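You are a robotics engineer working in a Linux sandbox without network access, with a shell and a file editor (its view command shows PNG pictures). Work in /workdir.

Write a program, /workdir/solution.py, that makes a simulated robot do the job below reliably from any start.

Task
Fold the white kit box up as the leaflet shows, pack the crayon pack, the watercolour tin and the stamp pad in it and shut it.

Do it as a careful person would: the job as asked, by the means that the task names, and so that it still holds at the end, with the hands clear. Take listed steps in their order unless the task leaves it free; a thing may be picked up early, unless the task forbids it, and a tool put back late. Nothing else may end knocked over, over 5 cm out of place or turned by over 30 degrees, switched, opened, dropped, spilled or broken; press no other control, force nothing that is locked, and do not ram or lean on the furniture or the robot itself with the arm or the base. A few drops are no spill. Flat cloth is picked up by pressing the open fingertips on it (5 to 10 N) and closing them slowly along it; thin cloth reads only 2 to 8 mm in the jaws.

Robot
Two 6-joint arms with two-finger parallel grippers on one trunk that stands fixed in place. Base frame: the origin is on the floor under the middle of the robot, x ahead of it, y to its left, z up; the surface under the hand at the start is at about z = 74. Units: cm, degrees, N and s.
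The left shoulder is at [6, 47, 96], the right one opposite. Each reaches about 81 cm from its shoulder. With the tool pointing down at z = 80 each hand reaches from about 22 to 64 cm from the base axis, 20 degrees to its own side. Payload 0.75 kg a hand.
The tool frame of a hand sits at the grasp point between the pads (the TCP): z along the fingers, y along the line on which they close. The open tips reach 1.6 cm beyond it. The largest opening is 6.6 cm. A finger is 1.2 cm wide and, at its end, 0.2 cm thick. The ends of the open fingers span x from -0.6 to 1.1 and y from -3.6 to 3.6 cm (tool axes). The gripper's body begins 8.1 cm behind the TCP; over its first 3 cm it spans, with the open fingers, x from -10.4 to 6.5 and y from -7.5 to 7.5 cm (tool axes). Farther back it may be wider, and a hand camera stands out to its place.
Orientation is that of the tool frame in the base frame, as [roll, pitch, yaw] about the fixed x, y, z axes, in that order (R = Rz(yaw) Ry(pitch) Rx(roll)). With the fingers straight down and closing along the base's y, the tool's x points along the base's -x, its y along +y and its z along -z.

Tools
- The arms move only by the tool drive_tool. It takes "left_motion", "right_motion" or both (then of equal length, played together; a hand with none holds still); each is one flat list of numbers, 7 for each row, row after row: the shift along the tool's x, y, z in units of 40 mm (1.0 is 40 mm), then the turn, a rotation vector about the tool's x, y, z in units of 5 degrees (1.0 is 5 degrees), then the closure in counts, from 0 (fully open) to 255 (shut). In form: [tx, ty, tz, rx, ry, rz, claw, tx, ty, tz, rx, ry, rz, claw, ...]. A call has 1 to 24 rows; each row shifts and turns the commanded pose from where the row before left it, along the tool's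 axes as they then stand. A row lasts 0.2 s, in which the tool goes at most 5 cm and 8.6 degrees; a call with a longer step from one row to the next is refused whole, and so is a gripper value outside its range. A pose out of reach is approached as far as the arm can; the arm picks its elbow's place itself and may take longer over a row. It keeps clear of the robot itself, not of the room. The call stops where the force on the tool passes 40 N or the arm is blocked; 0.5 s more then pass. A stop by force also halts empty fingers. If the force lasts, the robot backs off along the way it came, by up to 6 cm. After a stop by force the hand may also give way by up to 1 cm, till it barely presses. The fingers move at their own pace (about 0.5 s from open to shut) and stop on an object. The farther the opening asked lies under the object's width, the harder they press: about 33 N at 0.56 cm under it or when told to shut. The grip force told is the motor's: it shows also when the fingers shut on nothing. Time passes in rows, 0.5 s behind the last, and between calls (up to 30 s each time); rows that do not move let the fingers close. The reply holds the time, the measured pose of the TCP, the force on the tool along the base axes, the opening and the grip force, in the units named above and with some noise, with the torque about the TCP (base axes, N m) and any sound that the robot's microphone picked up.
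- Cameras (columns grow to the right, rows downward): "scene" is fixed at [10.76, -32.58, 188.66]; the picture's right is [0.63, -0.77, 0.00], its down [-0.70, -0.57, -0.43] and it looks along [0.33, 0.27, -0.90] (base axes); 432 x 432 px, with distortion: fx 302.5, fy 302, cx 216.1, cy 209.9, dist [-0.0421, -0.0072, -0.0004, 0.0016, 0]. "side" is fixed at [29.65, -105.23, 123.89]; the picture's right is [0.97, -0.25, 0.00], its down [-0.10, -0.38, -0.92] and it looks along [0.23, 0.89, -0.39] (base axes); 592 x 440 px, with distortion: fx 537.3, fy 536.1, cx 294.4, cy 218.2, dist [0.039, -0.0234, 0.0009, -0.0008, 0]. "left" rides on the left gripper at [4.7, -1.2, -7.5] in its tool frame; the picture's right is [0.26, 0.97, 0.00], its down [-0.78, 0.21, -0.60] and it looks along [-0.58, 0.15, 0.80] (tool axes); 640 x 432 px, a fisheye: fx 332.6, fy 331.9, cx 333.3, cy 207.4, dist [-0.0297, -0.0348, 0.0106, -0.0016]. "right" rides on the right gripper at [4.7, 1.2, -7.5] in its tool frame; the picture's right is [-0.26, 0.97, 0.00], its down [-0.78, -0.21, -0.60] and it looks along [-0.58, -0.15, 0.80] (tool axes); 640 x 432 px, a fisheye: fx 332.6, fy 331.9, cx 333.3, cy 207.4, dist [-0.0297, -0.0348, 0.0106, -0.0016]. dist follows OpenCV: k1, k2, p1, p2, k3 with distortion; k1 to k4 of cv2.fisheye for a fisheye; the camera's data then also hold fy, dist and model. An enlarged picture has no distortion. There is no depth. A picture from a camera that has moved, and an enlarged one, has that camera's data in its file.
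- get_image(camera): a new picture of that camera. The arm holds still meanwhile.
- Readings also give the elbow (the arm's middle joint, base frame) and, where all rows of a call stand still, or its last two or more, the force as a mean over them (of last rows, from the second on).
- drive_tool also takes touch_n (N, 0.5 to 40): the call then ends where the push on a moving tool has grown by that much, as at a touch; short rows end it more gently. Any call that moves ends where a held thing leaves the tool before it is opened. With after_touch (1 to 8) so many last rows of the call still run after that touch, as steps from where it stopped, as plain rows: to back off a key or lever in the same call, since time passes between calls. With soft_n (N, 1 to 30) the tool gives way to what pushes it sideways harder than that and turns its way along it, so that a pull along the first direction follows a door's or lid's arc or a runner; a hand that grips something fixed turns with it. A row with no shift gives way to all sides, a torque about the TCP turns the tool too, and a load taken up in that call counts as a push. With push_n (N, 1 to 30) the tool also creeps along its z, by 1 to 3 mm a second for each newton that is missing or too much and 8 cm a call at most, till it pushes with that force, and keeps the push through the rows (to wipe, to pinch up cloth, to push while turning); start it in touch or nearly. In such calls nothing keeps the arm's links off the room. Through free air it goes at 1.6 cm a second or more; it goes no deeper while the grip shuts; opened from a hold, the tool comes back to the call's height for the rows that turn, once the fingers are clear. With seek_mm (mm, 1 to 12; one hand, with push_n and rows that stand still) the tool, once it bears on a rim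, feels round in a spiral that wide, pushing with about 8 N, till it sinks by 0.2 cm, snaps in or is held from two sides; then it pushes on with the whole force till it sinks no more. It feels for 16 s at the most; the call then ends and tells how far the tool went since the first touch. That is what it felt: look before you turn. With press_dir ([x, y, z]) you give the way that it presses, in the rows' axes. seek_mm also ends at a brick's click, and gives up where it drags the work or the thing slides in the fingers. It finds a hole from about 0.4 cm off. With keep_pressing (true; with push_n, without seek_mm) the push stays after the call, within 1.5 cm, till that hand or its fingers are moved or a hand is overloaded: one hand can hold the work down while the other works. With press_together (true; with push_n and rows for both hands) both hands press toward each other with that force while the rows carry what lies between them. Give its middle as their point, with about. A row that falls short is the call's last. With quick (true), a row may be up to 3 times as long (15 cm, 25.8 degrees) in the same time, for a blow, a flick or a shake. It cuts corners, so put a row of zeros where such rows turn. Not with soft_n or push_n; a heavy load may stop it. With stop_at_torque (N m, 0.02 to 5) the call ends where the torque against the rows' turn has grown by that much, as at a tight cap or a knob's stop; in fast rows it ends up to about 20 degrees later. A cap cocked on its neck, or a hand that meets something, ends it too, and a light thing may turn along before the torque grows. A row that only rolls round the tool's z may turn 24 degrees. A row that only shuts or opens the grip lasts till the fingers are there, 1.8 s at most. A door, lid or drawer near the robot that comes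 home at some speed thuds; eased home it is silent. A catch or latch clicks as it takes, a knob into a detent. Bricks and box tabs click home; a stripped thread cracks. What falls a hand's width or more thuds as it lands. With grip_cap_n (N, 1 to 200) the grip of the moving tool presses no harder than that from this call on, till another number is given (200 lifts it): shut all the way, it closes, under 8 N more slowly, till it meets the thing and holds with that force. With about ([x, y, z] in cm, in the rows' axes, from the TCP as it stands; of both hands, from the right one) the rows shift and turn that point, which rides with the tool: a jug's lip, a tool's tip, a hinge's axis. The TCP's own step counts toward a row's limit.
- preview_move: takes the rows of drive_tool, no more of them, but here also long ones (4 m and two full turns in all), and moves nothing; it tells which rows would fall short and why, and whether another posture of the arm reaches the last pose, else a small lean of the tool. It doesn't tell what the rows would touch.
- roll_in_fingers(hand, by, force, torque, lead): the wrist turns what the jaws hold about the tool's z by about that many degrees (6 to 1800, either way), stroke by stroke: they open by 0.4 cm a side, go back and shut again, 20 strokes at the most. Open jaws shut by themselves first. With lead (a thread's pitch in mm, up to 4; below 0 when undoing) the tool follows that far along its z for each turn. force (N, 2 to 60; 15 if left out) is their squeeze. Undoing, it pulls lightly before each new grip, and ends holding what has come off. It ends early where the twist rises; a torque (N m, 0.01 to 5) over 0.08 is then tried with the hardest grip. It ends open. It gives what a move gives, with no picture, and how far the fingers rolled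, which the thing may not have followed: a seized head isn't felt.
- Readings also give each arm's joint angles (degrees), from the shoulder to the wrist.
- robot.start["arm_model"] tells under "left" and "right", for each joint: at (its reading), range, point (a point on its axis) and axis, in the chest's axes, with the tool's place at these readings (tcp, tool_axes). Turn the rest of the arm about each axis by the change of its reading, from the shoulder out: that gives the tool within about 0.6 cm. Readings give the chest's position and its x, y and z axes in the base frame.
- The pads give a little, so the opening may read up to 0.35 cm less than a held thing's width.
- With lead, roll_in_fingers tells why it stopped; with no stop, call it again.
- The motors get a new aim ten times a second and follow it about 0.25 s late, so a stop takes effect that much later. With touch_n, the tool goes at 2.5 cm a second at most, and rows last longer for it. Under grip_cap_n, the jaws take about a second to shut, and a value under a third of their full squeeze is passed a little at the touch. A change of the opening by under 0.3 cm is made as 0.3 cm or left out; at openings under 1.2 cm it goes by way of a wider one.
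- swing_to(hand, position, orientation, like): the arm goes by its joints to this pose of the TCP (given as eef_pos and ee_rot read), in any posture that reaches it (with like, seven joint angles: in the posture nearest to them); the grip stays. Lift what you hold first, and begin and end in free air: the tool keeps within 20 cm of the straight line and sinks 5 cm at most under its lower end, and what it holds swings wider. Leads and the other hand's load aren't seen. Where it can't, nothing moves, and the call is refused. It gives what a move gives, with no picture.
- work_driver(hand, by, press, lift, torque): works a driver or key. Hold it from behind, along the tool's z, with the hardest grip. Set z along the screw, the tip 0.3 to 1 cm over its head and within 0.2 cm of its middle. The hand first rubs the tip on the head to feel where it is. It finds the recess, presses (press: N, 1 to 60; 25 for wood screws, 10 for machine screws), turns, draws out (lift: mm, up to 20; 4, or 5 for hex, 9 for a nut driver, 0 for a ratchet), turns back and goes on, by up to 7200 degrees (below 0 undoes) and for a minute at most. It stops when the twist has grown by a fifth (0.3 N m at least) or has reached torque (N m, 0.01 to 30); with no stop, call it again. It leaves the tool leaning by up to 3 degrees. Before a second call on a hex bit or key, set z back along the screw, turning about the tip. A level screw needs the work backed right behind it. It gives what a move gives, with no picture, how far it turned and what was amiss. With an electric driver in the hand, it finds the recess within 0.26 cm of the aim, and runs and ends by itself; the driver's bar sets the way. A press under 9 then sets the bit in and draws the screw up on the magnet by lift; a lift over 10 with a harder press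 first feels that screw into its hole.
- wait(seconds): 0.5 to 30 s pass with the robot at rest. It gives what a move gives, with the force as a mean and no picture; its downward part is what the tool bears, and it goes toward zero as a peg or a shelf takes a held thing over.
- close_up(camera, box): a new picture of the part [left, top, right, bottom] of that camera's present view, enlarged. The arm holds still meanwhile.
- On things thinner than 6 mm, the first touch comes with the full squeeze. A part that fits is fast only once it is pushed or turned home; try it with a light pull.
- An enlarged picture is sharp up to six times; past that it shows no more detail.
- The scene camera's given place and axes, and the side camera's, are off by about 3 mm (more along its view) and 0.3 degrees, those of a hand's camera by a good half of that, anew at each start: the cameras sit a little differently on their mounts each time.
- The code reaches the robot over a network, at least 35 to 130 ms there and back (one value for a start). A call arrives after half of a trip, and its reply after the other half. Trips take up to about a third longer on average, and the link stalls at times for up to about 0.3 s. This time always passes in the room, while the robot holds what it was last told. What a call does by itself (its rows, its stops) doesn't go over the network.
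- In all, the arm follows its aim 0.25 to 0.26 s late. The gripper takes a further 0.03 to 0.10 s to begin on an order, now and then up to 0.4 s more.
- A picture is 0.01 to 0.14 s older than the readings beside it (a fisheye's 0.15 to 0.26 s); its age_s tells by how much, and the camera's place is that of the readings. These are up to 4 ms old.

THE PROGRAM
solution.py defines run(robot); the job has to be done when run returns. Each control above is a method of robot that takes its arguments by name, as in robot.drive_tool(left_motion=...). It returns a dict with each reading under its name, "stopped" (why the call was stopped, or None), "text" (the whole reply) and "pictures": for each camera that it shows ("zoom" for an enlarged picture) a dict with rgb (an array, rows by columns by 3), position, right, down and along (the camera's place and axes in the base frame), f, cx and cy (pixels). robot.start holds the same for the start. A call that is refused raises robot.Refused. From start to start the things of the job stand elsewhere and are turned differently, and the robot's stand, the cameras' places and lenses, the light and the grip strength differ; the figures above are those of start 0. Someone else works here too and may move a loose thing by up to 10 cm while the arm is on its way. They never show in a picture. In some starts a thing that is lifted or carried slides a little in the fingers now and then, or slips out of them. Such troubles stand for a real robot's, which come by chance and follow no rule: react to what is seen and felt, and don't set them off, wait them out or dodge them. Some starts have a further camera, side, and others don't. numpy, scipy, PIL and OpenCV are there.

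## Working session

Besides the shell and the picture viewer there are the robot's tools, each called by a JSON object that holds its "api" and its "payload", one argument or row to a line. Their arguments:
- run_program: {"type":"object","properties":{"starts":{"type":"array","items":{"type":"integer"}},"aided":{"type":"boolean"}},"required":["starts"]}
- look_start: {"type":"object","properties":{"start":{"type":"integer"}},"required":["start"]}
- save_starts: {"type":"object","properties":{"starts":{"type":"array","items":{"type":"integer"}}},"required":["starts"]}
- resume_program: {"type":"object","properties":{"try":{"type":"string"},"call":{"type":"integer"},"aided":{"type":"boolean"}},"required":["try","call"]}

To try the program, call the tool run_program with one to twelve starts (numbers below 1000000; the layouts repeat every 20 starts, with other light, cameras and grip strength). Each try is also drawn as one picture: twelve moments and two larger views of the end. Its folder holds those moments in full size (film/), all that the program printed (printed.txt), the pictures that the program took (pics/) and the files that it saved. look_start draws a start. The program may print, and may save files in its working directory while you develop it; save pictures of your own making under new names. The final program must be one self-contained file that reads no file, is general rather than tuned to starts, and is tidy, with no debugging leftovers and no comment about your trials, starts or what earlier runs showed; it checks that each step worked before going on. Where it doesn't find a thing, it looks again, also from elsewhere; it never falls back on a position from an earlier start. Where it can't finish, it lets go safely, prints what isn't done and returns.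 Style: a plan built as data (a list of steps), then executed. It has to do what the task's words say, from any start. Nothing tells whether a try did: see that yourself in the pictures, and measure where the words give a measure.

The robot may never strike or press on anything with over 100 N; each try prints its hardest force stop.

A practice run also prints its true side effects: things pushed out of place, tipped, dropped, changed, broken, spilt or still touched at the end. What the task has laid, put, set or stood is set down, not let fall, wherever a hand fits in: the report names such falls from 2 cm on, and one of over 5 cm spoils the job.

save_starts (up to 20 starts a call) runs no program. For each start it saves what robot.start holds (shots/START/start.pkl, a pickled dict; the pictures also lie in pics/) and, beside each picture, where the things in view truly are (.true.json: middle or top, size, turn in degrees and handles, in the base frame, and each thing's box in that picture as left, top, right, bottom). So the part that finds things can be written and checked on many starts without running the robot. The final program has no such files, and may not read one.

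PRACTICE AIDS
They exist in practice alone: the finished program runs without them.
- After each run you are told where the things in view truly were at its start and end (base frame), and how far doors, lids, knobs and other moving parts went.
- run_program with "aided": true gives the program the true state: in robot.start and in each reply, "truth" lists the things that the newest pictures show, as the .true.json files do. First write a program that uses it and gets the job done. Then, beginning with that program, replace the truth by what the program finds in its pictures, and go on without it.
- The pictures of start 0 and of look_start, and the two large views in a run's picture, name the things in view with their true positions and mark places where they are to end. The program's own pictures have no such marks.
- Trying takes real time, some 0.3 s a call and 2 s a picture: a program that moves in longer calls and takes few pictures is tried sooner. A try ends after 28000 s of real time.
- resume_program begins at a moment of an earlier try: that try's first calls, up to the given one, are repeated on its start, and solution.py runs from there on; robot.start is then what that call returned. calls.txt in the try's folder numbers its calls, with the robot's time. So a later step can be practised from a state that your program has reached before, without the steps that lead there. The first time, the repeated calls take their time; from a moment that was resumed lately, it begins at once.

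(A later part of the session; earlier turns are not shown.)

View /workdir/tmp/a.png

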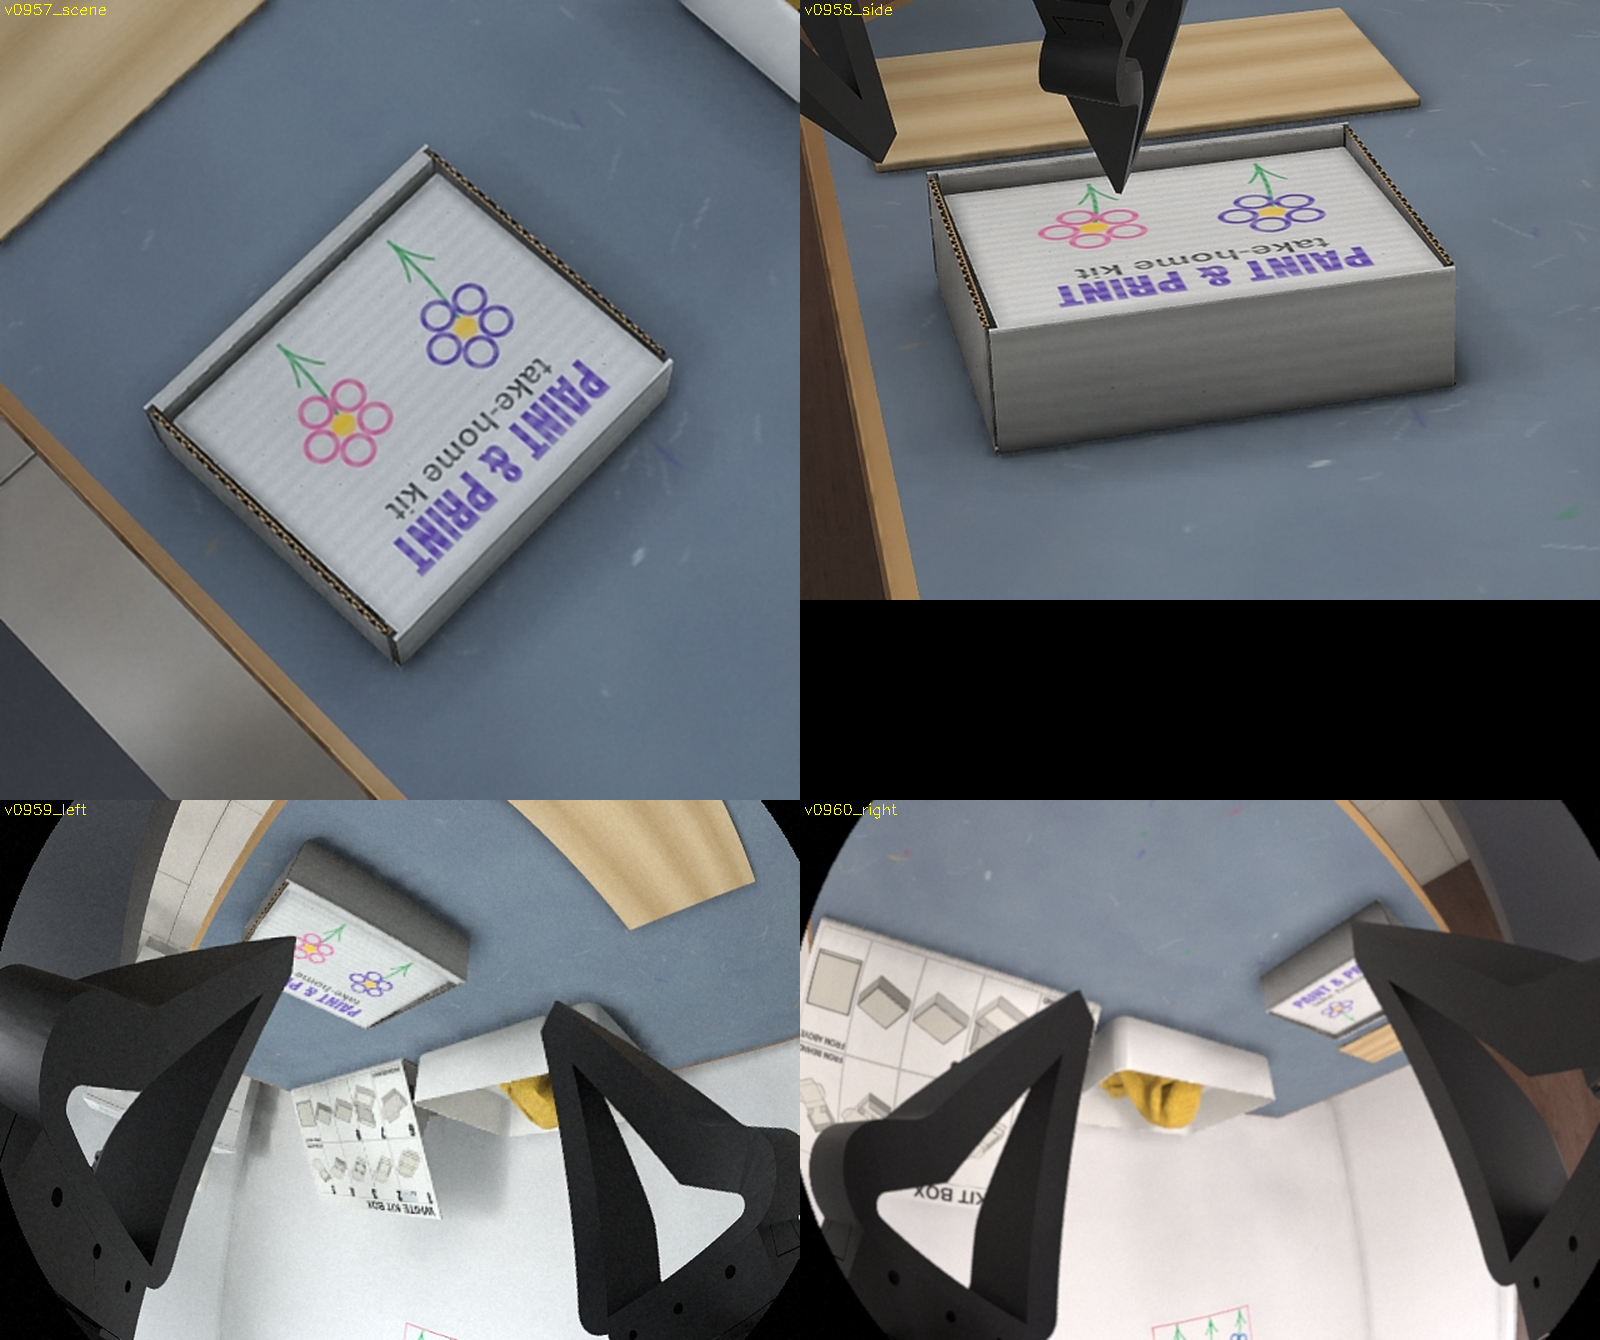

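```bash
cd /workdir; wc -l src/*; cat build.sh
```

```text
  222 src/a_geometry.py
  179 src/b_box.py
  414 src/c_vision.py
  281 src/d_arms.py
  770 src/e_steps.py
  122 src/f_plan.py
 1988 total
#!/bin/bash
# ./build.sh                 final program
# ./build.sh MODE [pics=1] [last=N] [resume=RUN:MARK] [extra=FILE]   with the development hook (MODE truth|vision)
cd /workdir; cat src/a_geometry.py src/b_box.py src/c_vision.py src/d_arms.py src/e_steps.py src/f_plan.py > solution.py
[ -z "$1" ] && exit
mode=$1; shift; pics=0; last=99; resume=; extra=
for a in "$@"; do eval "$a"; done
cat dev/hook.py >> solution.py
echo "MODE, PICTURES, LAST, RESUME = '$mode', $pics, $last, None" >> solution.py
if [ -n "$resume" ]; then r=$(ls -d /workdir/runs/${resume%%:*}* | head -1); k=${resume##*:}; [[ $k =~ ^[0-9]+$ ]] || k="'$k'"
  echo "RESUME = ('$r', $k)" >> solution.py; python3 -c "import pickle;print('$(basename $r)', 'call', pickle.load(open('$r/marks.pkl','rb'))[$k]['n'])"; fi
[ -n "$extra" ] && cat $extra >> solution.py
true
Run 065: after restart the open-loop replay DIVERGED (no latch); old resume points useless. Replay of 350 calls took 15 min real.
```

```bash
cd /workdir; cat src/e_steps.py
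```

```text
# ---------------------------------------------------------------- handling the box

# A pinch on a panel: where the fingertips lie on it and which way the tool points along it, both
# in the flat blank's axes, and whether the tool's y is the panel's inward (1) or outward normal.
# A panel that lies too low for the hand is met at a slant: its `lead` is what the jaws fold it by.
Grip = namedtuple("Grip", "hand panel spot heading face lead", defaults=[0])
UNDERSIDE = np.array([0.85, 0.0, 1.6])  # the lower edge of the shut fingertips
KNUCKLE = np.array([1.3, 0.0, -0.4])    # a spot of their underside, farther back


def pinch(box, grip, opening=0.0):
    axes = box.frame(grip.panel)[0]
    return tool_at(box.point(grip.panel, *grip.spot),
                   tool_axes(axes @ rot(Z, grip.heading)[:, 0], axes[:, 2] * grip.face), opening)


def ear_grip(hand, ear, heading, face):
    return Grip(hand, ear, (12.7 * side_of(ear), 12.2 if "front" in ear else -12.3), heading, face)


def held(box, grips):
    return box.folded({grip.panel: box.angles[grip.panel] + grip.lead for grip in grips})


def way_in(box, grip, opening=4.0, depth=6.0):
    """The pose before a pinch, and the pose in which the open jaws straddle the panel."""
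    pose = tool_at(pinch(box, grip).tip, pinch(held(box, [grip]), grip).R, opening)
    lowest = pose.tip[2] - abs(pose.R[2, 1]) * (opening / 2 + 0.2) - abs(pose.R[2, 0]) * 0.5
    pose = pose.shifted(Z * max(0.0, TABLE + 0.7 - lowest))
    return [pose.shifted(-depth * pinch(box, grip).R[:, 2]), pose]


def grip_ease(grip, box, states):
    return way_ease(grip.hand, way_in(box, grip) + [pinch(state, grip) for state in states], [box, box, *states])


def first_easy(options, ease, enough=0.6):
    """The first of some options that is easy enough; failing that the easiest, if it beats the earlier ones clearly."""
    best, best_ease = None, -np.inf
    for option in options:
        value = ease(option)
        if value >= enough:
            return option
        if value > best_ease + 0.15:
            best, best_ease = option, value
    return best


def variants(grip):
    return [grip._replace(heading=grip.heading + skew, face=grip.face * flip)
            for flip in (1, -1) for skew in (0, 10, -10, 20, -20)]


def distance_to(box, place):
    """How far the box's corners are from where they would be at a place."""
    return np.hypot(*(box.middle[:2] - place[:2])) + abs(wrap(box.heading - place[2])) / 4


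class Job:
    """The arms, the eyes and the latest state of the things, with the moves that all steps share."""

    def __init__(self, robot):
        self.arms = Arms(robot)
        self.eyes = Eyes(self.arms)
        self.box = FLAT.placed(*np.mean(WORK_AREA, 0)[:2], 0)
        self.lying = {}
        self.grips = {}

    def see(self, expected=None, hands=(), lost=False):
        """Look at the box; if it is not about as expected, look over the whole table with all cameras."""
        expected, grips = expected or self.box, list(self.grips.values())
        box = (None if lost else self.eyes.find_box(expected, hands, grips)) or self.eyes.find_box(expected, HANDS, grips, lost=True)
        if not box:
            raise Setback("the box is not seen")
        self.box = box
        return box

    def find(self, goods, expected=None, spread=GOODS_SPREAD):
        """Look at one of the goods, where it is expected or else over the whole table."""
        self.lying[goods] = expected and self.eyes.find_goods(goods, expected, spread) or self.eyes.find_goods(goods)
        if not self.lying[goods]:
            raise Setback(f"the {goods.name} is not seen")
        return self.lying[goods]

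    def search(self, look):
        """Look with the arms parked and, if that shows nothing, from elsewhere."""
        for lookout in (PARKED, ASIDE):
            for hand in HANDS:
                self.arms.swing(hand, best_posture(hand, [lookout[hand]])[1])
            try:
                return look()
            except Setback as setback:
                failure = setback
        raise failure

    def easiest(self, hand, ways, yielding=False):
        """Of ways that are functions of the box, the first that is comfortable, else the least tight."""
        def ease(way):
            other = {other_hand(hand): self.arms.pose(other_hand(hand))}
            return min(way_ease(hand, way(self.box), () if yielding else itertools.repeat(self.box)),
                       *(arms_gap({hand: pose, **other}) - 1.5 for pose in way(self.box)))

        way = first_easy(ways, ease, 1.0)
        if best_posture(hand, way(self.box))[0] < -0.6:
            raise Setback(f"the box is out of the {hand} hand's reach")
        return way

    def approach(self, ways):
        """Bring hands to the starts of their ways, which are functions of the box, and look there."""
        for _ in range(3):
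            before = {hand: way(self.box) for hand, way in ways.items()}
            for hand, way in before.items():
                self.arms.travel(hand, way[0], self.box, best_posture(hand, way)[1])
            self.see(hands=list(ways))
            starts = {hand: way(self.box)[0] for hand, way in ways.items()}
            if all(np.linalg.norm(starts[hand].p - before[hand][0].p) < 2.5 for hand in ways):
                return self.arms.move({hand: [start] for hand, start in starts.items()})
        raise Setback("the box keeps moving")

    def take(self, grips, states=lambda box: [], opening=4.5, depth=6.0):
        """Pinch panels, in postures that suit the states through which they are to be carried."""
        def way(grip):
            return lambda box: way_in(box, grip, opening, depth) + [pinch(state, grip) for state in states(held(box, grips))]

        course = states(held(self.box, grips))
        grips = [first_easy(variants(grip), lambda option: grip_ease(option, self.box, course), 0.45) for grip in grips]
        self.approach({grip.hand: way(grip) for grip in grips})
        self.arms.settle({grip.hand: way_in(self.box, grip, opening)[1] for grip in grips})
        self.box = held(self.box, grips)
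        self.arms.move({grip.hand: [pinch(self.box, grip, opening / 2 if grip.lead else 0.0)] for grip in grips})
        self.shut_on(grips)
        return self.see()

    def shut_on(self, grips):
        self.arms.jaws([grip.hand for grip in grips], 0.0)
        self.grips.update({grip.hand: grip for grip in grips})
        self.check_hold()

    def check_hold(self):
        empty = [grip for hand, grip in self.grips.items() if not 0.08 < self.arms.width(hand) < 1.0]
        for grip in empty:
            del self.grips[grip.hand]
        if empty:
            raise Setback(f"the {empty[0].hand} hand does not hold the {empty[0].panel} panel")

    def carry(self, states, pace=2.5):
        """Lead the pinched panels through states of the box."""
        ways = {}
        for hand, grip in self.grips.items():
            tool, axes = self.arms.reached(hand), self.box.frame(grip.panel)[0]
            spot = self.box.local(tool.p, grip.panel)
            ways[hand] = [Pose(state.point(grip.panel, *spot), state.frame(grip.panel)[0] @ axes.T @ tool.R, 0.0)
                          for state in states]
        try:
            self.arms.move(ways, pace)
        except Setback:
            now = self.arms.reached(hand)
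            misses = [np.linalg.norm(pose.p - now.p) + angle_between(pose.R, now.R) / 10 for pose in (tool, *ways[hand])]
            self.box = (self.box, *states)[np.argmin(misses)]
            raise
        self.box = states[-1]
        self.check_hold()

    def release(self, hands, opening=3.2, depth=6.0):
        self.grips = {hand: grip for hand, grip in self.grips.items() if hand not in hands}
        self.arms.jaws(hands, opening)
        self.arms.move({hand: [self.arms.pose(hand).backed(depth)] for hand in hands})

    def hold_down(self, hand, spot, axes, force):
        """Keep a spot of the blank on the table with the shut fingertips; `axes` turn with the box."""
        def finger(box):
            return tool_at(box.placed(*box.place)(*spot), rot(Z, box.heading) @ axes)

        self.approach({hand: lambda box: [finger(box).shifted(Z * 8), finger(box)]})
        self.arms.press({hand: finger(self.box)}, force)
        if abs(self.arms.reached(hand).tip - finger(self.box).tip)[2] > 1.6:
            raise Setback(f"the {hand} fingers miss the spot that they are to hold down")

    def park(self, hands=HANDS):
        for hand in hands:
            self.arms.park(hand, self.box)


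# ---------------------------------------------------------------- the steps: side walls and ears

SET = 0.58  # the share of its largest angle that a crease keeps


def drag(job, place):
    """Slide the flat blank under two fingertips, stroke by stroke; the right one goes on pressing."""
    arms, goal = job.arms, job.box.placed(*place)
    spots = {LEFT: [(2, 14), (2, 10), (-3, 10)], RIGHT: [(0, -28), (-4, -26), (-4, -21)]}
    forces, contacts = {LEFT: 15, RIGHT: 7}, {}

    def finger(box, spot, axes):
        return tool_at(box(*spot, CARD), axes)

    def land(hand):
        options = [(spot, aim(40 * MIRROR[hand], dip)) for spot in spots[hand] for dip in (78, 68, 58)]
        states = [job.box, *job.box.until(goal, 2)]
        contacts[hand] = first_easy(options, lambda option: way_ease(hand, [finger(box, *option) for box in states]), 1.0)
        job.approach({hand: lambda box: [finger(box, *contacts[hand]).shifted(Z * up) for up in (7, 0)]})
        arms.press({hand: finger(job.box, *contacts[hand])}, forces[hand])

    for hand in HANDS:
        land(hand)
    for _ in range(14):
        touched = {hand: job.box.local(arms.reached(hand).tip) for hand in HANDS}
        shifts = {hand: (goal(*spot) - job.box(*spot)) * [1, 1, 0] for hand, spot in touched.items()}
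        longest = max(np.linalg.norm(shift) for shift in shifts.values())
        if longest < 0.5:
            return arms.lift([LEFT], 7)
        slipped = [hand for hand in HANDS if np.linalg.norm(touched[hand][:2] - contacts[hand][0]) > 4]
        if slipped:
            arms.lift(slipped[:1], 5)
            land(slipped[0])
            continue
        share = min(1.0, 7 / longest)
        arms.move({hand: [arms.pose(hand).shifted(shift * share)] for hand, shift in shifts.items()}, pace=1.2)
        job.see(job.box.toward(goal, share))
    raise Setback("the blank does not follow the fingers")


def make_handle(job, overhang_at, bend_at):
    """Pinch the inner wall where it overhangs the table, and crease it so that it stands up."""
    arms = job.arms
    drag(job, overhang_at)
    box = job.see(hands=[LEFT])
    axes, lower_tip = aim(-100, 55, -120), TIP + Y * OPEN / 2

    def outside(box):
        return tool_at(box(-7.2, 19.1, -CARD / 2) + Y * 1.5, axes, OPEN, lower_tip)

    arms.travel(LEFT, outside(box).shifted([1, 1, 6]), box)
    box = job.see(hands=[LEFT])
    arms.settle({LEFT: outside(box).shifted(Z * 1.5)})
    arms.go(LEFT, *(outside(box).shifted(by) for by in ([0, 0, -1.5], [0, -3, -1.5], [0, -4.2, 1])), pace=0.7)
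    start = arms.pose(LEFT).p + axes @ lower_tip
    arms.go(LEFT, *(tool_at(start + Z * 4 * f ** 0.7 - box.direction(0, f), rot(box.direction(1, 0), -20 * f) @ axes,
                            OPEN * (1 - f), TIP + Y * OPEN * (1 - f) / 2) for f in np.linspace(0, 1, 7)[1:]))
    job.shut_on([Grip(LEFT, "inner", (-7.7, 15.8), -90, -1)])
    job.park([RIGHT])
    box = job.see(box.turned(box.direction(1, 0), 6, box(0, -13)).folded(front=7, top=10, inner=11), HANDS)
    flat = FLAT.placed(*bend_at, 0.3)
    job.carry(box.until(flat.folded(top=10, inner=60), 2) + [flat.folded(top=14, inner=98)], pace=2.0)
    arms.wait(3)
    job.carry([FLAT.placed(*bend_at).folded(top=4, inner=55)], pace=2.0)
    job.release([LEFT])


def tilted(box, side, degrees, pivot=14.0):
    """The box with one side raised, turned about a line on its other side."""
    return box.turned(box.direction(0, 1), -side * degrees, box(-pivot * side, 0))


def raise_side(job, wall, heading, tilt, tilt_at, fold_at, leave_at):
    """The left hand tilts the blank by its handle; the right hand takes a side wall and overbends it."""
    side = side_of(wall)
    handle, grip = Grip(LEFT, "inner", (6 * side, 16.0), -90, -1), Grip(RIGHT, wall, (11 * side, -1), heading, -1)

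    def raising(box):
        return [tilted(box.toward(box.placed(*tilt_at), f), side, tilt * f) for f in (0.25, 0.5, 0.75, 1)]

    def lowering(box):
        start, end = box.placed(*tilt_at), box.placed(*fold_at, 0.3)
        return [tilted(start.toward(end, f), side, tilt * (1 - f), 11.4 + 2 * side).folded({wall: 90 * f ** 0.8})
                for f in np.linspace(0, 1, 9)[1:]]

    if job.box.angles[wall] > 45:
        box = job.take([grip], lambda box: box.until(box.placed(*fold_at).folded({wall: 137}), 6))
        job.carry(box.until(box.placed(*fold_at, 0.3).folded({wall: 90}), 4))
    else:
        job.carry(raising(job.take([handle], raising, opening=3.2)))
        job.see()
        job.take([grip], lowering, opening=OPEN, depth=6.5)
        job.release([LEFT])
        job.park([LEFT])
        job.carry(lowering(job.see(hands=[LEFT])))
    box = job.see(hands=[LEFT])
    upright = box.placed(*fold_at, 0.3).folded({wall: 90})
    over = upright.folded({wall: 137})
    job.carry(box.until(over, 4))
    job.arms.wait(8)
    job.carry(over.until(upright, 3) + upright.until(box.placed(*leave_at, 0.1).folded({wall: 82}), 2))
    job.release([RIGHT])
    job.park([RIGHT])


def fold_ears(job, grips, fold_at, leave_at):
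    """Overbend two ears that lie crosswise, one in each hand."""
    def bent(box, place, share):
        return box.placed(*place).folded({grip.panel: share * (147 if "front" in grip.panel else 157) for grip in grips})

    def folding(box):
        return box.until(bent(box, fold_at, 1.0), 12)

    box = job.take(grips, folding, opening=5.0)
    job.carry(folding(box))
    job.arms.wait(8)
    eased = bent(box, fold_at, SET)
    job.carry(job.box.until(eased, 6) + eased.until(bent(box, leave_at, SET), 6))
    job.release(HANDS, 2.7)
    job.park()


# ---------------------------------------------------------------- the steps: back crease and front wall

def sliding(box, place):
    return box.until(box.placed(*place, 0.2), 3) + [box.placed(*place)]


def handles(box):
    """The pinches by which the box can be moved as it now stands."""
    if box.angles["top"] + box.angles["inner"] > 35 and box.angles["front"] < 20:
        yield from (Grip(LEFT, "inner", (u, 16.1), skew - 90, -1) for u in (0, -5, 5) for skew in (0, 22, -22))
    for skew, wall, hand, face in itertools.product((0, 25, -25), ("near", "far"), HANDS, (1, -1)):
        if box.angles[wall] > 60:
            yield Grip(hand, wall, (12.6 * side_of(wall), 0), 90 + 90 * side_of(wall) + skew, face)


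def bring(job, place, tolerance):
    """Slide the box to a place, in as many goes as the arms' reach makes necessary."""
< truncated lines 325-431 >
...roach({LEFT: rolling})
        arms.go(LEFT, *rolling(job.box)[1:], pace=0.9)
        job.box = job.box.folded(front=75, top=8)
        if rock_inner_wall(job):
            return
        arms.lift([LEFT], 1.5)
        sprung = job.box.folded(front=50, top=5, inner=68, near=80, far=80)
        arms.go(LEFT, *rolling(sprung)[-2::-1], pace=1.5)
        job.see(sprung, [LEFT])
    raise Setback("the inner wall does not go down")


def straddle_wall(job):
    """The right jaws come down over the front wall and fold the inner wall against it.

    They close before they press, or the inner fingertip would slide off the sloping wall.
    """
    arms = job.arms

    def straddle(box, inside, outside, height):
        axes = rot(box.direction(0, 1), -9) @ tool_axes(-Z, box.direction(0, -1))
        return tool_at(box(-5.4, (inside + outside) / 2, height), axes, outside - inside)

    job.approach({RIGHT: lambda box: [straddle(box, 6.0, 10.9, height) for height in (9, 4, 2)]})
    arms.settle({RIGHT: straddle(job.box, 6.0, 10.9, 6.8)})
    box = job.see(hands=[RIGHT])
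    height = np.interp(box.angles["front"], [75, 84], [5.0, 4.5])
    arms.go(RIGHT, straddle(box, 6.0, 10.9, 6.8), straddle(box, 6.0, 10.9, height), pace=0.5)
    for inside, outside, force in ((5.9, 9.4, 2), (5.9, 8.9, 5), (5.9, 8.6, 8), (6.0, 8.45, 10), (6.2, 8.35, 10),
                                   (6.5, 8.3, 10), (6.8, 8.3, 10)):
        if force == 10 and arms.arm[LEFT].force:
            arms.lift([LEFT], 2.5)
        arms.arm[RIGHT].force, height = force, np.clip(tip_height(job, RIGHT), 3.6, height)
        arms.go(RIGHT, straddle(box, inside, outside, height), pace=0.5)
        arms.wait(1)
    arms.jaws([RIGHT], 0.0)
    if not (0.5 < arms.width(RIGHT) < 1.5 and tip_height(job, RIGHT) < 4.0):
        raise Setback("the jaws do not get down over the inner wall")


def press_home(job):
    """The left fingers press the wall's top while the right jaws squeeze and ease, till the tabs click."""
    arms = job.arms

    def on_ridge(box):
        return tool_at(box(5.5, 7.8, 5.8), aim(box.heading - 97, 20), 0.0, KNUCKLE)

    arms.go(LEFT, on_ridge(job.box).shifted(Z * 2.5))
    box, clicks = job.see(job.box.folded(LATCHED, top=52, inner=126), HANDS), arms.clicks
    arms.press({LEFT: on_ridge(box)}, 12)
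    for force in (16, 18, 20, 20, 22, 22, 24, 24, 26, 26, 26, 26):
        arms.bear({LEFT: force})
        arms.jaws([RIGHT], 1.4)
        arms.wait(3)
        arms.jaws([RIGHT], 0.0)
        arms.wait(1)
        if arms.clicks >= clicks + 2:
            break
    arms.bear({LEFT: 6})
    arms.jaws([RIGHT], 3.5)
    arms.lift([RIGHT], 8)
    arms.lift([LEFT], 6)
    job.park()


def roll_over(job):
    """Roll the inner wall over the front ears and press it home; unless the tabs hold it, the wall springs back."""
    hold_base(job)
    try:
        push_inner_wall(job)
        straddle_wall(job)
    except Setback:
        job.box = job.box.folded(front=51, top=5, inner=77, near=80, far=80)
        raise
    press_home(job)
    box = job.see(job.box.folded(LATCHED, top=70, inner=110), HANDS)
    job.box = box.folded(LATCHED) if box.angles["front"] > 80 else box.folded(top=45, inner=52)


# ---------------------------------------------------------------- the steps: the lid

RIDGE = (0, 7.7, 5.6)  # the middle of the front wall's top


def on_its_back(box):
    """The box with its back wall pressed flat on the table; the light tray then tips up."""
    return tipped_back(box.placed(*box.place).folded(back=0), box.angles["back"])


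def hold_back_wall(job, force):
    """Press the back wall flat; a lid whose flap is pinched then stands the steeper."""
    job.hold_down(LEFT, (0, -11.2, CARD), aim(-90, 50), force)
    lid = job.box.angles["lid"] + (1.35 * job.box.angles["back"] if job.grips else 0)
    return job.see(on_its_back(job.box).folded(lid=lid), [LEFT])


def raise_lid(job, hold_at, leave_at):
    """Swing the lid up by its flap while the back wall is held; it sinks back to where its edges can be taken."""
    def swinging(box):
        return [box.folded(lid=lid, flap=max(5, 40 - lid)) for lid in range(15, 86, 14)]

    box = job.take([Grip(RIGHT, "flap", (-3, -31.2), 93, 1, 35)],
                   lambda box: sliding(box, hold_at) + swinging(on_its_back(box.placed(*hold_at))), depth=5.0)
    job.carry(sliding(box, hold_at))
    job.carry(swinging(hold_back_wall(job, 13)))
    job.arms.wait(3)
    job.carry(job.box.until(job.box.folded(lid=32), 4))
    job.park([LEFT])
    job.carry(sliding(job.see(hands=[LEFT]).folded(back=12, lid=30, flap=15), leave_at))
    job.release([RIGHT], 2.5, 5.0)


def bending(box, panel, fold_at, leave_at, over=115):
    """States in which an edge of the lid is overbent against the table, and those that lead on from there."""
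    flat = box.placed(*fold_at).folded({panel: 70}, back=2, lid=1)
    bent, eased = flat.folded({panel: over}), flat.folded({panel: SET * over})
    return (box.until(flat, 5) + flat.until(bent, 4),
            bent.until(eased, 4) + eased.until(eased.placed(*leave_at).folded(back=14, lid=25), 5))


def fold_lid_edge(job, grip, **fold):
    box = job.take([grip], lambda box: sum(bending(box, grip.panel, **fold), []), depth=5.0)
    over, back = bending(box, grip.panel, **fold)
    job.carry(over)
    job.arms.wait(3)
    job.carry(back, pace=2.0)
    job.release([RIGHT], 2.5, 5.0)


def flatten_wings(job):
    """Press both wings down flat on the lid, so that they come to stand square."""
    arms = job.arms

    def strokes(wing, turn, dip, roll):
        def way(box):
            side, lid = side_of(wing), box.angles["lid"]
            level = lid + np.degrees(np.arcsin(box.frame("lid")[0][2, 1]))
            spots = [box.point("lid", 13.8 * side, -22, 2.1) + Z * up for up in (6, 0)]
            spots += [box.folded({wing: angle}, lid=lid).point(wing, out * side, -22, -0.35) for lid, angle, out in (
                (lid, 85, 11.2), (lid, 124, 11.5), (level, 138, 12.0), (level, 155, 12.2), (level, 171, 12.35))]
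            return [tool_at(spot, aim(box.heading + 90 + turn * side, dip, roll)) for spot in spots]
        return way

    hold_back_wall(job, 12)
    for wing in (wing for wing in WINGS if job.box.angles[wing] < 92):
        stroke = job.easiest(RIGHT, [strokes(wing, *pose) for pose in itertools.product((10, -5, 25, -20), (70, 58, 80), (180, 0))])
        job.approach({RIGHT: stroke})
        way = stroke(job.box)
        arms.go(RIGHT, *way[1:], pace=1.0)
        arms.bear({RIGHT: 5})
        arms.wait(5)
        arms.lift([RIGHT], 0.8)
        arms.go(RIGHT, *way[-2:1:-1], pace=0.4)
        arms.go(RIGHT, way[1], way[0])
        job.see(job.box.folded({wing: 100}, lid=8), HANDS)
    job.park()
    job.box = job.box.placed(*job.box.place)


def square_ear(job, ear):
    """Overbend a back ear once more: one that stands out blocks the back wall."""
    def folding(box):
        return box.until(box.folded({ear: 158}), 6)

    job.hold_down(LEFT, RIDGE, aim(-90, 45), 14)
    job.carry(folding(job.take([ear_grip(RIGHT, ear, 90 + side_of(ear) * 80, 1)], folding, opening=3.5, depth=5.0)))
    job.arms.wait(8)
    job.carry(job.box.until(job.box.folded({ear: 92}), 5))
    job.release([RIGHT], 2.5, 5.0)
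    job.park()


# ---------------------------------------------------------------- the steps: packing and shutting

def riding(state, before, after):
    """The state of a held thing after the tool has gone from one pose to another."""
    turn = after.R @ before.R.T
    return Box(after.p + turn @ (state.middle - before.p), turn @ state.axes, state.angles, state.shape)


def check_carried(job, goods):
    if abs(job.arms.width(LEFT) - goods.size[1]) > 0.5:
        raise Setback(f"the hand does not hold the {goods.name}")


def set_down(job, goods, pose):
    """Lower one of the goods to a pose, let go of it there and rise."""
    arms = job.arms
    arms.settle({LEFT: pose.shifted(Z * (TABLE + 8.6 - pose.tip[2]))})
    arms.go(LEFT, pose.shifted(Z * 1.5), pace=1.5)
    arms.settle({LEFT: pose})
    check_carried(job, goods)
    arms.jaws([LEFT], goods.size[1] + 0.8, grip_cap_n=200)
    arms.lift([LEFT], 9)


def pack(job, goods, spot):
    """Take one of the goods across its width and set it down on a spot of the tray, or else put it back."""
    arms = job.arms

    def taking(lying, turn, dip):
        """The poses from which the camera sees it, above it and around it."""
        tip = np.maximum(lying.middle + Z * 0.45, [-np.inf, -np.inf, TABLE + 1.0])
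        pose = tool_at(tip, aim(wrap(2 * lying.heading + 180) / 2 - 90 + turn, dip), OPEN)
        return [pose.shifted(Z * 7 - 6 * unit(pose.R[:, 2] * [1, 1, 0])), pose.shifted(Z * 3), pose]

    def placing(box, dip):
        pose = tool_at(box(*spot) + Z * 0.5, aim(box.heading - 90, dip))
        return [pose.shifted(Z * (8 - spot[2])), pose]

    lying = job.search(lambda: job.find(goods))
    for _ in range(3):
        turn, dip = first_easy(itertools.product((0, 180), (74, 66, 82, 58)), lambda option: way_ease(
            LEFT, taking(lying, *option) + placing(job.box, option[1]), zones=[STAND]), 1.0)
        arms.travel(LEFT, taking(lying, turn, dip)[0], job.box)
        before, lying = lying, job.find(goods, lying)
        if np.linalg.norm(lying.middle - before.middle) < 1.0:
            break
    arms.settle({LEFT: taking(lying, turn, dip)[1]})
    before, lying = lying, job.find(goods, lying, CLOSE_SPREAD)
    if np.linalg.norm(lying.middle - before.middle) > 2.0:
        raise Setback(f"the {goods.name} has moved")
    _, above, around = taking(lying, turn, dip)
    arms.settle({LEFT: above})
    arms.go(LEFT, arms.pose(LEFT).shifted(around.p - above.p), pace=0.6)
    if (arms.reached(LEFT).tip - around.tip)[2] > 0.7:
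        raise Setback(f"a finger has landed on the {goods.name}")
    arms.jaws([LEFT], 0.0, grip_cap_n=11)
    taken, job.lying[goods] = arms.reached(LEFT), None
    check_carried(job, goods)
    try:
        arms.go(LEFT, arms.pose(LEFT).shifted(Z * 7.5), placing(job.box, dip)[0])
        check_carried(job, goods)
        box = job.see()
        carried = job.find(goods, riding(lying, taken, arms.reached(LEFT)), HELD_SPREAD)
        set_down(job, goods, placing(box, dip)[1].shifted((arms.reached(LEFT).tip - carried.middle) * [1, 1, 0]))
    except Setback:
        job.lying[goods] = None
        if arms.arm[LEFT].opening == 0 and arms.width(LEFT) > 1:
            arms.go(LEFT, arms.pose(LEFT).shifted(Z * (TABLE + 8.6 - arms.pose(LEFT).tip[2])))
            set_down(job, goods, around.opened(0.0).shifted(Z * 0.3))
        raise
    arms.go(LEFT, arms.pose(LEFT).shifted(box.direction(0, 6)))
    job.find(goods, block(goods).placed(*box(*spot)[:2], box.heading - 90, spot[2]))


def fork(box, upper, lower, roll):
    """The pose with a fingertip at each of two points of the box's middle plane, and the hand above their line."""
    pointing = np.cross(box.direction(1, 0), upper - lower)
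    return tool_at((upper + lower) / 2, tool_axes(-np.sign(pointing[2]) * pointing, (upper - lower) * roll),
                   np.linalg.norm(upper - lower))


def raise_back(job):
    """Push the lid and the back wall up from beneath; they sink back to where the open jaws can span them."""
    def pushes(roll):
        def way(box):
            spots = [(box(0, -34, 4.5), 33), (box(0, -25.5, 3.0), 33)]
            spots += [(box.folded(back=back, lid=lid).point("lid", 0, -13.47 - out, -0.3), dip)
                      for back, lid, out, dip in ((20, 24, 9.8, 5), (50, 28, 9.9, 8), (78, 33, 10.1, 22),
                                                  (91, 36, 10.2, 32), (91, 50, 10.4, 38))]
            return [tool_at(spot, aim(box.heading + 90, dip, roll)) for spot, dip in spots]
        return way

    push = job.easiest(RIGHT, [pushes(90), pushes(-90)], yielding=True)
    job.approach({RIGHT: push})
    way = push(job.box)
    job.arms.go(RIGHT, *way[1:], pace=1.2)
    job.arms.wait(3)
    job.arms.go(RIGHT, *way[-2:1:-1], way[2].backed(4), pace=1.5)
    job.see(job.box.folded(back=39, lid=22))


def lid_angle(box):
    """How far the lid has come over: 90 is level on the box."""
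    return box.angles["back"] + box.angles["lid"] - 90


def span_back(job):
    """The open right jaws span the back wall and the lid, and tilt the one upright and the other over the tray."""
    def pushes(roll):
        def way(box):
            return [fork(box, box(0, v, z) + box.direction(*rot(X, -dip)[:, 2]) * OPEN, box(0, v, z), roll)
                    for v, z, dip in ((-24, 3.6, 24), (-12, 3.5, 23), (-8.5, 3.9, 24), (-8.5, 3.9, 42))]
        return way

    push = job.easiest(RIGHT, [pushes(1), pushes(-1)], yielding=True)
    job.approach({RIGHT: push})
    job.arms.go(RIGHT, *push(job.box)[1:], pace=1.2)
    job.see(job.box.folded(back=90, lid=max(50, lid_angle(job.box))), [LEFT])


def tucking(box, roll):
    """The left jaws span lid and flap till the flap is in; then the lower tip goes down outside the front wall."""
    def top(lid):
        return box.folded(back=90, lid=lid).point("lid", 0, -27.4, -CARD / 2)

    def side(lid, flap):
        return box.folded(back=90, lid=lid, flap=flap).point("flap", 0, -31.2, -CARD / 2)

    way = [fork(box, top(lid), box(0, v, z), roll) for lid, v, z in ((80, 9.0, 6.0), (85, 9.1, 4.3), (91, 8.4, 2.8))]
    if lid_angle(box) < 75:
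        stages = (min(lid_angle(box), 62), 100), (68, 104), (74, 104), (79, 99)
        way = [fork(box, top(lid), side(lid, flap), roll) for lid, flap in stages] + way
    return [way[0].backed(4).shifted(Z * 0.8), way[0].backed(2).shifted(Z * 0.5), *way]


def shut_lid(job):
    """The right hand brings the lid over the tray; the left hand holds the box for that, then tucks the flap in."""
    arms = job.arms

    def check_lid():
        if job.box.angles["back"] < 76 or lid_angle(job.box) < 40:
            raise Setback("the lid has not come over the tray")

    roll = max((1, -1), key=lambda roll: way_ease(LEFT, tucking(job.box.folded(back=90, lid=50), roll)))
    job.hold_down(LEFT, RIDGE, fork(FLAT, Z - Y, 0 * Z, roll).R, 14)
    if job.box.angles["back"] < 30:
        raise_back(job)
    span_back(job)
    check_lid()
    arms.lift([LEFT], 1.0)
    arms.go(LEFT, *(arms.pose(LEFT).shifted(job.box.direction(0, 6, up)) for up in (1, 10)))
    job.approach({LEFT: lambda box: tucking(box, roll)})
    check_lid()
    way = tucking(job.box, roll)
    arms.settle({LEFT: way[1]})
    for pose in way[2:]:
        arms.go(LEFT, pose, pace=0.7)
        if (arms.reached(LEFT).tip - pose.tip)[2] > 1.0:
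            raise Setback("the lid jams")
    arms.go(RIGHT, arms.pose(RIGHT).shifted(job.box.direction(0, 0.5)))
    arms.bear({LEFT: 8})
    arms.wait(2)
    job.box = job.box.folded(back=88, lid=93, flap=87)
    arms.go(RIGHT, arms.pose(RIGHT).backed(6))
    arms.bear({LEFT: 0})
    arms.go(LEFT, arms.pose(LEFT).backed(6))
    job.park()
    arms.wait(10)
```

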